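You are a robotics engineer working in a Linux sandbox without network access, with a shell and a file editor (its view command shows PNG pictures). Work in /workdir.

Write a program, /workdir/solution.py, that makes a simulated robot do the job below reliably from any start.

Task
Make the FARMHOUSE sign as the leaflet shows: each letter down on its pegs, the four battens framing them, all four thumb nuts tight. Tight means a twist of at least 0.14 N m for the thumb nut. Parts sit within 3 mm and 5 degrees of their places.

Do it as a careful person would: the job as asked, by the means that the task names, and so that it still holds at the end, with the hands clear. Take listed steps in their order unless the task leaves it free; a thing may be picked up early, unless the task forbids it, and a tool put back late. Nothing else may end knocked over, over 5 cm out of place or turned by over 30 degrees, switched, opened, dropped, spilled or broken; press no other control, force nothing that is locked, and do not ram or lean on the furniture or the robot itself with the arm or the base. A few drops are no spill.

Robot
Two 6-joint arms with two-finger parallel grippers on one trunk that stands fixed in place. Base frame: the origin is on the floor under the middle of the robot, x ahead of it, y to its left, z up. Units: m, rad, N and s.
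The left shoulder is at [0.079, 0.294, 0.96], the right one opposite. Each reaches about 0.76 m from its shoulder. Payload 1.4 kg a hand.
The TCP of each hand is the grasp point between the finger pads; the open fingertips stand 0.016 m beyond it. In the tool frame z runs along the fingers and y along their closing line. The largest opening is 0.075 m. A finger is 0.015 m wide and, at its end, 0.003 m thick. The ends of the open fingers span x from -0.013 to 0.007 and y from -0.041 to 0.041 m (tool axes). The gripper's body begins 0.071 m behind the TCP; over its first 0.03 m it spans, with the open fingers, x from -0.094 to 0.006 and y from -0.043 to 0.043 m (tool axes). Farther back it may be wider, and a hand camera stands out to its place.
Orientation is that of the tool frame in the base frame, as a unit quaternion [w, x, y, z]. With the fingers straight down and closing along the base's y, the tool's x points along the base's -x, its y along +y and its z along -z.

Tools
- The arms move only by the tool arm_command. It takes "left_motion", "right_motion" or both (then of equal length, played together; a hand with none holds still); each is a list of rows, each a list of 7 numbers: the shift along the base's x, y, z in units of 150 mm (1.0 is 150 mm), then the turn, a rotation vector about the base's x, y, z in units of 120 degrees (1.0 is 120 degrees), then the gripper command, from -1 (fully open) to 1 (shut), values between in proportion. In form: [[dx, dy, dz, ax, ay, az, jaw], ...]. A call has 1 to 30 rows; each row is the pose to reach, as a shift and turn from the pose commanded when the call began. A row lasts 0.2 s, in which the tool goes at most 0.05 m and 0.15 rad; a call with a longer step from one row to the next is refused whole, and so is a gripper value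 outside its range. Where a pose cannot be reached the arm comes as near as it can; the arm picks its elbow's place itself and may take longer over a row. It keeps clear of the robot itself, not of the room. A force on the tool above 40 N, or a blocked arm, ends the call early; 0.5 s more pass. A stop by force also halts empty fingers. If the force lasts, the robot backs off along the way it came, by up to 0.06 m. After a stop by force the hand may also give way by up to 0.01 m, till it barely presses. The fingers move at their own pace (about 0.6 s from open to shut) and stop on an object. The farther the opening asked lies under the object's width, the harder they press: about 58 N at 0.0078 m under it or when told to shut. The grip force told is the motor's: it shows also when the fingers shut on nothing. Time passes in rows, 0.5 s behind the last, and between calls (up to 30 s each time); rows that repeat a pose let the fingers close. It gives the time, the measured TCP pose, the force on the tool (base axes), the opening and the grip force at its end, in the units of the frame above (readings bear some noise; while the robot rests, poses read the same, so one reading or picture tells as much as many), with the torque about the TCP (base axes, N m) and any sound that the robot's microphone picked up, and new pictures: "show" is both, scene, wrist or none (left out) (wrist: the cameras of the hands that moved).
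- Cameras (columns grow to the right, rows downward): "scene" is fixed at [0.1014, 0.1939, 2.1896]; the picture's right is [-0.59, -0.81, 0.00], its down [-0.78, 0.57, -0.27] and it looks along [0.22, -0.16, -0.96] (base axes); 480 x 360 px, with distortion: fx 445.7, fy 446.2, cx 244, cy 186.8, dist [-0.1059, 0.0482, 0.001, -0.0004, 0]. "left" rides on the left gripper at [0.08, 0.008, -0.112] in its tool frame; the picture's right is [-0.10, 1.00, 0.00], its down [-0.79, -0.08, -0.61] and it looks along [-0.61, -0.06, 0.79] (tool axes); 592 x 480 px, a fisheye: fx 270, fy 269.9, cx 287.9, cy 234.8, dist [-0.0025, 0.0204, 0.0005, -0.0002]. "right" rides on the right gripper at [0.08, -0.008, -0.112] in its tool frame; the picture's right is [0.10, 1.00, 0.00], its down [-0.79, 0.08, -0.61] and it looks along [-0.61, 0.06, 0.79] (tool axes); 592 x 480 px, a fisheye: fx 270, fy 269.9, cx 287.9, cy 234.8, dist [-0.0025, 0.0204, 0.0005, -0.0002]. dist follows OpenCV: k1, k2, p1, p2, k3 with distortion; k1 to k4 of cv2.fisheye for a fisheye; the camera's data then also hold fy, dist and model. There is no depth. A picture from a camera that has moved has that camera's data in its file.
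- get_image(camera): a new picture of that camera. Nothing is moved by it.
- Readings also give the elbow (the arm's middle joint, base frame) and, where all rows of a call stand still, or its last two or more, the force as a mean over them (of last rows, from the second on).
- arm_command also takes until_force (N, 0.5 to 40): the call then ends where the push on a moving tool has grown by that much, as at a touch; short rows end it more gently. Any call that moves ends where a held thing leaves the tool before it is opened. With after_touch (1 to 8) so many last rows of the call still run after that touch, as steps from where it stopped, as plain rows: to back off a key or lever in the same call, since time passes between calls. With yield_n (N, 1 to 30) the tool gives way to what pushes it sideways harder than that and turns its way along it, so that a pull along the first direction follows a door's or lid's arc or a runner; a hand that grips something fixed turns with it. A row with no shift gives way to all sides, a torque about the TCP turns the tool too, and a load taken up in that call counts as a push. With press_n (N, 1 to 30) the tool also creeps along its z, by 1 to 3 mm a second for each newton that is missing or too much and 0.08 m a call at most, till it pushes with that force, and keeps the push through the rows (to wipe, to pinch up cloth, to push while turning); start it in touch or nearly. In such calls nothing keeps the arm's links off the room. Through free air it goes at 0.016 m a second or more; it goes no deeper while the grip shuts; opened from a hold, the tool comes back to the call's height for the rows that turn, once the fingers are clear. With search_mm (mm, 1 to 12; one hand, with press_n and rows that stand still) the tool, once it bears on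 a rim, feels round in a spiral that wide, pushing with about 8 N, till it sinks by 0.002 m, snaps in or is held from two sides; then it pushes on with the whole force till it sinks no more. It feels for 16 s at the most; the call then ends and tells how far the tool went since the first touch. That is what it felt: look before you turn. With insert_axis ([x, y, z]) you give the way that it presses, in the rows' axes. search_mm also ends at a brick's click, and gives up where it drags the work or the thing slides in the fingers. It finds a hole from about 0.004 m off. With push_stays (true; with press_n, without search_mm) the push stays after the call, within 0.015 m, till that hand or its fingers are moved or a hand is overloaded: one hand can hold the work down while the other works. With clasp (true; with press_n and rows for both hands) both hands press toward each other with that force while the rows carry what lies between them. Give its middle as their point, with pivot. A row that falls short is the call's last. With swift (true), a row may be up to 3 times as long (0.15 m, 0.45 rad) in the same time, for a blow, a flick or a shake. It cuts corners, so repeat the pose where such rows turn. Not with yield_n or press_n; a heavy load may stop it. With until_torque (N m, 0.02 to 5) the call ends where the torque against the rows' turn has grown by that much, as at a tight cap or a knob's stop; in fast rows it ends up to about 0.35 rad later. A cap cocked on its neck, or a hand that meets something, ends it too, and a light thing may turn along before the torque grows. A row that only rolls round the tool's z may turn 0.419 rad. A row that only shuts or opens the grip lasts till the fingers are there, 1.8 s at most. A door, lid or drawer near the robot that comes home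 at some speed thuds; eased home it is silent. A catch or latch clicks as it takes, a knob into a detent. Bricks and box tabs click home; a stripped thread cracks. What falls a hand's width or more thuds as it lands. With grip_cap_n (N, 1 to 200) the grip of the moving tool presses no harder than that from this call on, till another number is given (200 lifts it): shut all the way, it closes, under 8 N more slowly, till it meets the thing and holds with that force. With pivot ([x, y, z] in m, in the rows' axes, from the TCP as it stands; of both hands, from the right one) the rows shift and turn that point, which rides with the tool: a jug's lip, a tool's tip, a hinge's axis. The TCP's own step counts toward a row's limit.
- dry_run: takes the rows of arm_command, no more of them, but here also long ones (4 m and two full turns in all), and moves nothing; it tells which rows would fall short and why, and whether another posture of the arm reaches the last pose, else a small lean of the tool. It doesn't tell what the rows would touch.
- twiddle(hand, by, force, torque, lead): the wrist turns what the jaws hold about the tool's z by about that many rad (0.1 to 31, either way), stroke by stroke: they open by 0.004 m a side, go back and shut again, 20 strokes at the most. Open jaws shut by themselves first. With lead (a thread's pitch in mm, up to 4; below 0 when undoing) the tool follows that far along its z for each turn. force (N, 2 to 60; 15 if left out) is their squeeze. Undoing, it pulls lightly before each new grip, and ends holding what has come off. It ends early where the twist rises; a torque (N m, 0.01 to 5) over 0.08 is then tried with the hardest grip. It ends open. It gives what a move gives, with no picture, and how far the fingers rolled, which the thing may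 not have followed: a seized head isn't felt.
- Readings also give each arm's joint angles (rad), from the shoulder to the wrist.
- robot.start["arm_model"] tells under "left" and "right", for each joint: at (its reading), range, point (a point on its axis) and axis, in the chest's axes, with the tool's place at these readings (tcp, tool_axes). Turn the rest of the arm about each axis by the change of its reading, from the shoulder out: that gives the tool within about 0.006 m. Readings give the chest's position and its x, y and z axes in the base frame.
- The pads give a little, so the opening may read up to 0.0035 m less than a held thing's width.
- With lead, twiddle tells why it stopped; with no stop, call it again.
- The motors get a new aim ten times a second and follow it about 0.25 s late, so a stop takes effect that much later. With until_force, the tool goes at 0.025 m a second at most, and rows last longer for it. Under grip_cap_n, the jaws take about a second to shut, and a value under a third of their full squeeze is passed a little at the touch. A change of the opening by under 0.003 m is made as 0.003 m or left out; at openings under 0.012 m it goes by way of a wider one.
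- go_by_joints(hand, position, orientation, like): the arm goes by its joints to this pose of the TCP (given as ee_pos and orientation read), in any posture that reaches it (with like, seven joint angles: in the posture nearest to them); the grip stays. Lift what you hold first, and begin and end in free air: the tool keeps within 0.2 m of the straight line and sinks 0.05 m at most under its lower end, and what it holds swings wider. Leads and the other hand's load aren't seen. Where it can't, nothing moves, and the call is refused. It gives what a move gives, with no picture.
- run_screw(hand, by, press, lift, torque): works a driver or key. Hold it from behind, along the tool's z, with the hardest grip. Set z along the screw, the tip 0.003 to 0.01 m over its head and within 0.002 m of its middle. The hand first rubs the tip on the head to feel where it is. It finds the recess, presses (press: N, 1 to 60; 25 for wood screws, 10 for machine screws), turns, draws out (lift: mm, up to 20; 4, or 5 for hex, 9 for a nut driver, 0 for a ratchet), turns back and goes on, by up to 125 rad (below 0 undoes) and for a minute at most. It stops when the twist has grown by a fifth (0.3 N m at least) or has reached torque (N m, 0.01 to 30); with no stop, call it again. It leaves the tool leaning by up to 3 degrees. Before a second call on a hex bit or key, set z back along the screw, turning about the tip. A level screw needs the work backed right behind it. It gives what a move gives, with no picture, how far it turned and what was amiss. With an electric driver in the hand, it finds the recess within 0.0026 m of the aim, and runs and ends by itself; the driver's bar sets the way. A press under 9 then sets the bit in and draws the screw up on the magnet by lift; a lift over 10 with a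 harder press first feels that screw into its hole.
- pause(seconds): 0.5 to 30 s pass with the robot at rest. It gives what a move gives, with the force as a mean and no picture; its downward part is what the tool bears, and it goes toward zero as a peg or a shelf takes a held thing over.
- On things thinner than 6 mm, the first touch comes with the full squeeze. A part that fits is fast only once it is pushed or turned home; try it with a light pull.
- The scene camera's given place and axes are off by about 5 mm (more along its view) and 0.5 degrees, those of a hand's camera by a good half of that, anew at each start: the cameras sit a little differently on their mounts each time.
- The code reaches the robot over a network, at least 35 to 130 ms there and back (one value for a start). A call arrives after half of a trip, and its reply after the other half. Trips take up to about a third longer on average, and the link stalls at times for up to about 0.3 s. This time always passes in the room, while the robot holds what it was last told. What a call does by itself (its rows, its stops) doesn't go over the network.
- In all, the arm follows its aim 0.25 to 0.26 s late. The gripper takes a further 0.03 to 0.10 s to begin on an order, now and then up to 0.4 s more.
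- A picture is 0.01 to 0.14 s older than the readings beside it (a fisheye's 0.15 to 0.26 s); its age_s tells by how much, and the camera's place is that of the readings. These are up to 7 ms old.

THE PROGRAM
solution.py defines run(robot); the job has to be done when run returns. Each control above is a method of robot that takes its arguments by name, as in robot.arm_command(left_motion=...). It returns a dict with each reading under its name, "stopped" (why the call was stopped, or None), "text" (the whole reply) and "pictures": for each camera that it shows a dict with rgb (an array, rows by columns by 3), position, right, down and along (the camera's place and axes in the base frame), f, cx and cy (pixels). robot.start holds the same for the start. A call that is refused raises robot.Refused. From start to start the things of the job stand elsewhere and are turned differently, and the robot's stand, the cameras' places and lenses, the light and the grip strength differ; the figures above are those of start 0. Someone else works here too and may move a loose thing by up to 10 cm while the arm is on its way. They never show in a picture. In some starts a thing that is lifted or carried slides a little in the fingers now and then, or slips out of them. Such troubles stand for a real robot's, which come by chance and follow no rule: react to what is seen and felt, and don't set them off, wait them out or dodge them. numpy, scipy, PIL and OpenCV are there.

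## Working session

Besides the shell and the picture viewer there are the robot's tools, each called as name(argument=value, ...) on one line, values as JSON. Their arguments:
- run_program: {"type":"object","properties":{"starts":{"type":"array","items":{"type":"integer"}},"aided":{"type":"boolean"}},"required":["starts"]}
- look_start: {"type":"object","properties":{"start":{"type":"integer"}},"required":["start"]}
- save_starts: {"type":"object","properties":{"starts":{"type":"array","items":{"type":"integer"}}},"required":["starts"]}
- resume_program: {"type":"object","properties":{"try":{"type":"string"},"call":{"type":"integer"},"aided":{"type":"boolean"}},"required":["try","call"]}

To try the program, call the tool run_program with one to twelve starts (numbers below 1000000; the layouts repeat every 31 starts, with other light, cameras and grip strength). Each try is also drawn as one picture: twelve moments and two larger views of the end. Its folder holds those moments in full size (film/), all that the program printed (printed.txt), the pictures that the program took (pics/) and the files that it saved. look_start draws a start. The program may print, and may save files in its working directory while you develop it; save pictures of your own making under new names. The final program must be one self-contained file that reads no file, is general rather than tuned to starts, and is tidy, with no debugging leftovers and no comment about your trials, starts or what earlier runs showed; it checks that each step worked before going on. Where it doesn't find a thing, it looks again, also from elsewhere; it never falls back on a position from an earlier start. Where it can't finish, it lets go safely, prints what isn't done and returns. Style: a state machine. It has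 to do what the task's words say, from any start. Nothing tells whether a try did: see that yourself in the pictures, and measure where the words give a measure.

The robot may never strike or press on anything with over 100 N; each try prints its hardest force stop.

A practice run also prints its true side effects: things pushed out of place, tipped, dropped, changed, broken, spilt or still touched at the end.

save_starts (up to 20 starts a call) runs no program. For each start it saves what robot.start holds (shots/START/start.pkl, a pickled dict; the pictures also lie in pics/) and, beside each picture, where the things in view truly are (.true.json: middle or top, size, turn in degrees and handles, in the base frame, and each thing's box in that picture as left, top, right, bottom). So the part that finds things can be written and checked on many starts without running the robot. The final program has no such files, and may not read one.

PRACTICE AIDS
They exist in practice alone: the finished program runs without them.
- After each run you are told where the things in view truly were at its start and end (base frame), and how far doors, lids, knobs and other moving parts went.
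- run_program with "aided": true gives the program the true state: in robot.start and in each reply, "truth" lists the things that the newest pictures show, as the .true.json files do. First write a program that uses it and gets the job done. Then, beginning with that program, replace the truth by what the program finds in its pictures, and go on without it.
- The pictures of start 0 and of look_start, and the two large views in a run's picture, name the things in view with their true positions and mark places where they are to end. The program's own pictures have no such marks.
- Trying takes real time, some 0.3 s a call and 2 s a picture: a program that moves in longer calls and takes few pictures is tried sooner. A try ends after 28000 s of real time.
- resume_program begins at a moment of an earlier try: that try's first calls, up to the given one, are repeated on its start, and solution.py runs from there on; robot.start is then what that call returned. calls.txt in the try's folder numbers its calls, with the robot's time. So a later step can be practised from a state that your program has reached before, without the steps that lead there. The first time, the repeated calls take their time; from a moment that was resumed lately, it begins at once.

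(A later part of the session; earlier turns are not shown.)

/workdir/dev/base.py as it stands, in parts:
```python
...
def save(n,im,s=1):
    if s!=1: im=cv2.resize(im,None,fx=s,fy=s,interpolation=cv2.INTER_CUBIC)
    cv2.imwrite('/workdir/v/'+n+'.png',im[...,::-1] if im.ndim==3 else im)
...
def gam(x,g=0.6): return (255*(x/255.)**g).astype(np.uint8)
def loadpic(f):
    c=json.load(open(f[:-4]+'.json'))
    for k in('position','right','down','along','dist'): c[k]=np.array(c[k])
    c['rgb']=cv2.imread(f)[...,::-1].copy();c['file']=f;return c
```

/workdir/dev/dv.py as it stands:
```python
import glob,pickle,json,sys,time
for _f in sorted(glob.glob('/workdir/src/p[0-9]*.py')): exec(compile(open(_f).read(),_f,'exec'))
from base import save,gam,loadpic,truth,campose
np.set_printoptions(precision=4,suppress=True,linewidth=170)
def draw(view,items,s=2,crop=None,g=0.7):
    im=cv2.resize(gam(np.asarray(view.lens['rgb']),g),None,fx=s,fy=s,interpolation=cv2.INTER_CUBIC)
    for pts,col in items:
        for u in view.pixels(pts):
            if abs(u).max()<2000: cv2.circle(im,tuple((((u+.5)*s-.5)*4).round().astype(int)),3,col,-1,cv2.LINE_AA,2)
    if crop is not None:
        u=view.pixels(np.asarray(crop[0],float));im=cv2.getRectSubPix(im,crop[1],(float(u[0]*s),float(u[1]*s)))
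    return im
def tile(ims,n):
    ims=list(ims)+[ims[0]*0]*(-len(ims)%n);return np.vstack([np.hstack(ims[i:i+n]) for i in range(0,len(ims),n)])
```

```bash
cd /workdir; cut -c1-190 runs/024_start0/trace.txt | sed 's/\[\] \[\]//'
```

```text
approach 567 t741 rt0 thumb nut  cost2.0 at(452,51,-9) yaw0 tilt0 right w21 o37 p10 l-0
  see 571 r 0.75/21 (-1.2,-0.7,1.5) o37.6
    fit thumb nut 0.69/40 (1.3,-1.4,-0.1) tilt0.0
  see 573 r 0.78/18 (-1.1,0.1,1.6) o37.6
    fit thumb nut 0.74/40 (-0.1,-0.2,-0.0) tilt0.0
grip 574 t755 rt16 
carry 577 t760 rt23 
  see 578 r 0.61/20 (-1.6,0.0,1.6) o20.2
    fit thumb nut 1.00/19 (0.4,-0.1,-0.1) tilt0.0
align 579 t763 rt30 
  see 580 r 0.83/294 (0.8,-1.1,0.4) o20.2
    fit thumb nut 0.95/18 (1.2,-1.5,20.3) tilt0.4
  see 582 r 0.80/271 (0.8,-0.5,0.9) o20.2
    fit thumb nut 0.89/17 (1.0,1.8,13.8) tilt0.4
S pressed t767.6 rt44 tool (291.6,-59.5,40.6) yaw124.6 lag [ 2 18 11  2 10 -2] M -0.02 o20.2 58.0 
over (290.4,-58.4,45.0)
S stirred t771.3 rt61 tool (292.0,-59.2,40.9) yaw124.6 lag [ 2 18 12  2 12 -2] M 0.02 o20.2 57.9 
range -35.0 190.0
S fwd t777.7 rt91 tool (287.2,-54.2,40.7) yaw-34.7 lag [ -6 -18  13  26   8 -22] M 0.11 o20.4 57.9 
S pull t779.2 rt97 tool (286.9,-55.3,40.9) yaw-35.0 lag [ -6 -42 -25  43   8 -17] M 0.17 o20.4 58.3 
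S back t780.6 rt104 tool (287.7,-53.6,40.5) yaw-35.1 lag [ -5  16  16 -19 -32 -17] M 0.06 o20.4 57.9 
S stroke0 t787.9 rt123 tool (288.5,-56.1,37.4) yaw-33.8 lag [ -3 -27  11  34  16 -40] M 0.11 o21.4 12.0 
S stroke1 t795.3 rt147 tool (289.0,-57.9,36.7) yaw-33.8 lag [ -1 -27   7  35  16 -44] M 0.15 o20.9 17.3 
S stroke2 t802.6 rt168 tool (288.8,-57.5,37.1) yaw-34.1 lag [ -1 -27   9  32  14 -38] M 0.07 o21.3 13.6 
S stroke3 t809.9 rt189 tool (288.9,-57.7,37.1) yaw-34.5 lag [ -1 -27   9  30  14 -31] M 0.08 o20.9 9.9 
  see 593 r 0.88/201 (-0.2,1.2,-0.5) o20.9
NUT  (289.9,-57.1,27.4) 0.95
S stroke4 t817.5 rt214 tool (289.1,-57.7,37.0) yaw-34.0 lag [ -1 -27   9  32  16 -40] M 0.13 o21.3 15.2 
S stroke5 t825.0 rt238 tool (288.4,-57.9,37.0) yaw-34.0 lag [ -3 -27   9  30  18 -37] M 0.08 o20.9 9.4 
S stroke6 t832.2 rt260 tool (288.7,-57.9,37.1) yaw-33.9 lag [ -3 -29  13  25  20 -38] M 0.12 o21.3 13.5 
S stroke7 t839.6 rt284 tool (288.6,-57.1,37.7) yaw-33.8 lag [ -3 -29  13  27  18 -40] M 0.11 o20.7 15.0 
  see 598 r 0.88/202 (-0.6,0.9,-0.4) o20.7
NUT  (289.9,-57.2,25.6) 1.00
S stroke8 t847.1 rt309 tool (288.5,-57.2,37.7) yaw-33.5 lag [ -3 -28  11  30  18 -45] M 0.17 o21.1 11.8 
S stroke9 t854.3 rt336 tool (288.6,-58.6,37.3) yaw-33.5 lag [ -3 -27   9  28  21 -44] M 0.2 o20.7 20.9 
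S stroke10 t861.4 rt361 tool (288.8,-58.3,37.2) yaw-34.0 lag [ -3 -26   9  28  21 -37] M 0.23 o20.7 22.0 
  see 602 r 0.87/199 (-0.1,1.7,-0.2) o20.7
NUT  (289.9,-57.1,25.2) 0.89
  see 605 r 0.93/363 (0.7,2.2,-0.1) o36.6
NUT  (290.0,-57.0,24.9) 0.80
S hard t868.5 rt379 tool (289.7,-58.3,38.4) yaw51.3 lag [  5  17 -17 -25  27   9] M -0.11 o20.4 57.2 
S q-0.002 t869.6 rt388 tool (289.7,-57.9,38.6) yaw51.4 lag [  4  17 -16 -22  22 -17] M 0.07 o20.4 58.2 
S q-0.004 t870.7 rt394 tool (290.2,-58.4,38.0) yaw51.2 lag [  5  15 -16 -20  18 -44] M 0.22 o20.4 58.1 
S q-0.009 t871.7 rt400 tool (290.7,-58.4,38.0) yaw50.8 lag [  6  15 -16 -18  15 -58] M 0.29 o20.4 58.4 
S q-0.019 t872.7 rt405 tool (290.5,-58.6,38.0) yaw50.2 lag [  5  15 -16 -18  14 -66] M 0.39 o20.4 58.2 
S q-0.037 t873.8 rt411 tool (289.3,-58.2,38.0) yaw49.4 lag [  2  15 -16 -18  14 -67] M 0.46 o20.4 57.8 
S q-0.056 t874.8 rt418 tool (290.4,-58.6,38.0) yaw48.0 lag [  5  15 -16 -18  14 -67] M 0.41 o20.4 57.6 
S q-0.077 t875.9 rt425 tool (289.2,-58.3,38.0) yaw46.9 lag [  2  15 -16 -18  14 -65] M 0.46 o20.4 57.6 
S q-0.089 t876.9 rt433 tool (289.9,-58.2,38.0) yaw46.1 lag [  3  15 -17 -16  13 -72] M 0.46 o20.4 58.1 
S q-0.107 t877.9 rt440 tool (289.8,-58.3,37.9) yaw45.0 lag [  3  15 -17 -16  12 -73] M 0.44 o20.4 58.3 
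S q-0.124 t879.0 rt447 tool (289.7,-57.7,38.3) yaw44.0 lag [  3  15 -15 -18  13 -76] M 0.46 o20.4 57.6 
S q-0.145 t880.0 rt453 tool (290.0,-57.8,38.3) yaw42.7 lag [  4  15 -15 -18  12 -74] M 0.53 o20.4 58.4 
S q-0.161 t881.0 rt457 tool (290.0,-57.6,38.2) yaw41.8 lag [  3  15 -15 -17  13 -77] M 0.52 o20.4 57.4 
S q-0.180 t882.1 rt463 tool (290.0,-57.6,38.2) yaw40.5 lag [  4  15 -15 -17  11 -77] M 0.49 o20.4 57.4 
S q-0.201 t883.1 rt468 tool (289.9,-58.0,38.2) yaw39.4 lag [  3  15 -15 -19  13 -75] M 0.5 o20.4 57.5 
S q-0.217 t884.1 rt473 tool (290.1,-57.8,38.2) yaw38.3 lag [  4  15 -15 -17  11 -78] M 0.53 o20.4 58.4 
S q-0.238 t885.2 rt478 tool (290.4,-56.9,38.5) yaw37.1 lag [  3  15 -13 -17  13 -76] M 0.54 o20.4 58.2 
S q-0.252 t886.2 rt484 tool (290.1,-57.0,38.5) yaw36.2 lag [  4  14 -13 -17  11 -81] M 0.53 o20.4 58.0 
S q-0.269 t887.4 rt492 tool (289.5,-57.4,37.9) yaw35.4 lag [  2  12 -13 -18  12 -83] M 0.53 o20.4 57.8 
S q-0.283 t888.4 rt499 tool (290.4,-57.7,37.9) yaw34.3 lag [  4  12 -13 -17  11 -88] M 0.63 o20.4 57.5 
S q-0.306 t889.4 rt506 tool (289.1,-57.7,37.9) yaw33.2 lag [  1  12 -13 -19  13 -85] M 0.6 o20.4 57.8 
S q-0.325 t890.5 rt512 tool (289.8,-57.5,37.8) yaw32.0 lag [  2  12 -13 -18  12 -85] M 0.6 o20.4 57.8 
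S q-0.342 t891.5 rt519 tool (290.1,-58.0,37.8) yaw30.9 lag [  3  12 -13 -19  11 -87] M 0.63 o20.4 58.1 
S q-0.360 t892.6 rt524 tool (290.0,-57.0,38.2) yaw29.8 lag [  3  12 -10 -19  11 -88] M 0.6 o20.4 58.7 
S q-0.377 t893.6 rt529 tool (290.5,-57.3,38.2) yaw28.7 lag [  4  12 -10 -19  11 -90] M 0.64 o20.4 57.5 
S q-0.393 t894.7 rt535 tool (290.2,-57.2,38.2) yaw27.8 lag [  3  12 -10 -19  11 -94] M 0.62 o20.4 58.0 
S q-0.416 t895.8 rt541 tool (290.0,-57.1,38.1) yaw26.5 lag [  2  12 -10 -19  12 -90] M 0.59 o20.6 58.4 
S q-0.431 t896.8 rt546 tool (290.2,-57.1,38.1) yaw25.6 lag [  3  11 -10 -18  12 -94] M 0.61 o20.6 58.0 
S q-0.459 t897.9 rt551 tool (289.8,-57.0,38.1) yaw24.1 lag [  2  11 -10 -20  13 -86] M 0.59 o20.6 58.4 
S q-0.478 t898.9 rt556 tool (290.4,-57.2,38.1) yaw22.8 lag [  3  11 -10 -20  13 -86] M 0.61 o20.6 57.9 
S q-0.498 t899.9 rt561 tool (290.1,-56.9,38.0) yaw21.7 lag [  2  11 -10 -19  13 -85] M 0.57 o20.6 58.0 
S q-0.520 t901.0 rt566 tool (290.7,-57.0,38.0) yaw20.3 lag [  4  11 -10 -19  13 -83] M 0.56 o20.6 58.0 
S q-0.543 t902.0 rt570 tool (289.1,-56.7,38.0) yaw19.2 lag [  1  11 -10 -21  12 -79] M 0.52 o20.7 58.5 
S q-0.566 t903.0 rt575 tool (288.7,-56.4,38.0) yaw17.9 lag [  0  11 -10 -21  13 -76] M 0.49 o20.7 58.0 
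S q-0.585 t904.1 rt579 tool (289.5,-56.9,38.0) yaw16.7 lag [  1  11 -10 -22  13 -76] M 0.48 o20.7 58.0 
S q-0.611 t905.1 rt583 tool (289.3,-56.5,37.9) yaw15.2 lag [  1  11 -10 -22  14 -70] M 0.45 o20.7 58.0 
S q-0.627 t906.2 rt588 tool (288.7,-56.7,38.0) yaw14.4 lag [  0  10  -9 -23  13 -73] M 0.44 o20.7 57.8 
S q-0.653 t907.3 rt593 tool (288.3,-56.3,37.9) yaw12.9 lag [  0  10  -9 -23  14 -67] M 0.44 o20.7 57.8 
S q-0.677 t908.3 rt598 tool (287.9,-56.7,37.9) yaw11.6 lag [ -1  10  -9 -26  14 -62] M 0.39 o20.7 58.5 
S q-0.704 t909.4 rt603 tool (288.8,-56.6,37.9) yaw9.9 lag [  0  10 -10 -25  15 -55] M 0.37 o20.7 57.7 
S q-0.725 t910.4 rt608 tool (288.2,-56.5,37.9) yaw8.7 lag [  0  10  -9 -26  14 -53] M 0.35 o20.7 58.3 
  see 649 r 0.95/250 (1.0,-1.7,0.4) o36.7
NUT open (290.1,-57.6,25.1) 0.83
  see 651 r 0.93/256 (1.6,-1.2,1.3) o36.7
NUT end (290.1,-57.4,24.9) 0.97
approach 651 t915 rt624 thumb nut stop cost6.3 at(-447,175,-9) yaw-0 tilt0 left w21 o37 p36 l-0
  see 655 l 0.00/0 (0.0,0.0,0.0) o37.2
    fit thumb nut 0.82/45 (0.1,0.6,-0.4) tilt0.0
  see 657 l 0.00/0 (0.0,0.0,0.0) o37.2
    fit thumb nut 0.77/43 (0.1,-1.1,-0.2) tilt0.0
grip 658 t931 rt639 
carry 661 t936 rt646 
  see 662 l 0.00/0 (0.0,0.0,0.0) o20.6
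    fit thumb nut 0.00/0 (0.0,0.0,0.0) tilt0.6
lay_down 663 t940 rt656 
  see 664 l 0.82/106 (2.4,-3.1,0.6) o20.6
    fit thumb nut 0.00/0 (2.8,-4.9,9.9) tilt0.8
    move 665 (-0.4,0.1,1.1) F[-0.5, -2.2, 3.7]
  see 666 l 0.77/95 (2.3,-1.5,0.5) o20.6
    fit thumb nut 0.00/0 (0.6,-0.1,6.9) tilt0.3
    move 667 (0.6,0.3,0.4) F[-2.4, 1.4, 5.5]
release 667 t944 rt672 
check 670 t948 rt685 
  see 671 l 0.87/116 (0.2,-1.5,2.2) o28.6
    fit thumb nut 0.80/44 (-4.1,3.3,0.1) tilt0.1
```

```bash
cd /workdir; ls runs/024_start0/pics/*.png | xargs -n1 basename | tr '\n' ' '; ls runs/024_start0/film; cd dev; python3 - <<'EOF'
from dv import *
fs=sorted(glob.glob('/workdir/runs/024_start0/pics/*left.png'))
ims=[cv2.resize(gam(loadpic(f)['rgb'],.6)[60:400,100:500],None,fx=1.6,fy=1.6,interpolation=cv2.INTER_CUBIC) for f in fs[-6:]]
save('o',tile(ims,3))
EOF
```

```text
619_right.png 624_right.png 626_right.png 631_right.png 633_right.png 635_right.png 647_right.png 653_right.png 657_right.png 660_right.png 705_right.png 708_right.png 712_left.png 714_left.png 719_left.png 721_left.png 723_left.png 728_left.png 00_740s.png
01_740s.png
02_779s.png
03_779s.png
04_825s.png
05_825s.png
06_868s.png
07_868s.png
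08_915s.png
09_915s.png
10_949s.png
11_949s.png
```

View /workdir/v/o.png

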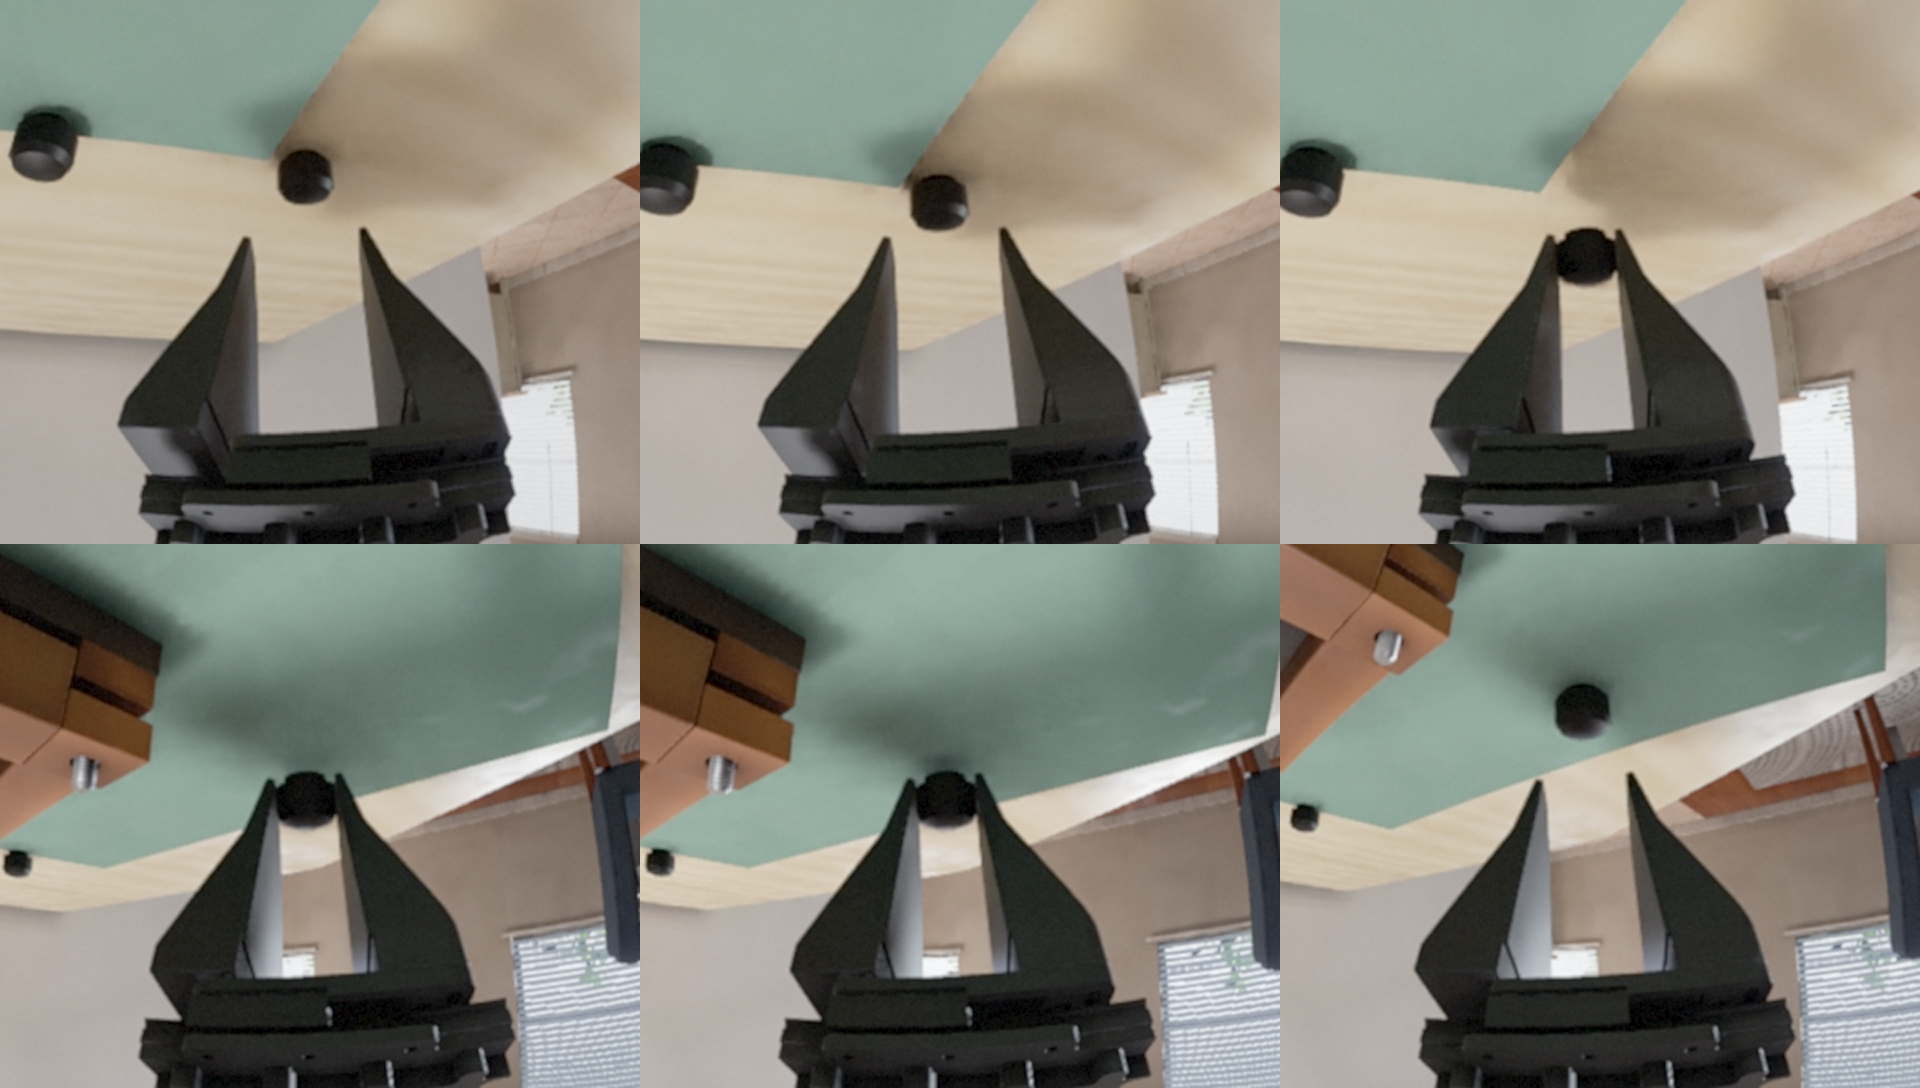

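```bash
cd /workdir/dev; python3 - <<'EOF'
from dv import *
fs=sorted(glob.glob('/workdir/runs/024_start0/pics/*left.png'))[-6:]
ims=[]
for i,(x,y) in((0,(44,146)),(0,(305,176)),(1,(300,202)),(2,(307,255)),(3,(307,255)),(5,(302,167))):
    c=loadpic(fs[i])['rgb'];u=(x/1.6+100,y/1.6+60)
    ims.append(cv2.resize(gam(cv2.getRectSubPix(c,(56,56),u),.45),None,fx=9,fy=9,interpolation=cv2.INTER_CUBIC))
save('o',tile(ims,3))
EOF
```

```text
(no output)
```

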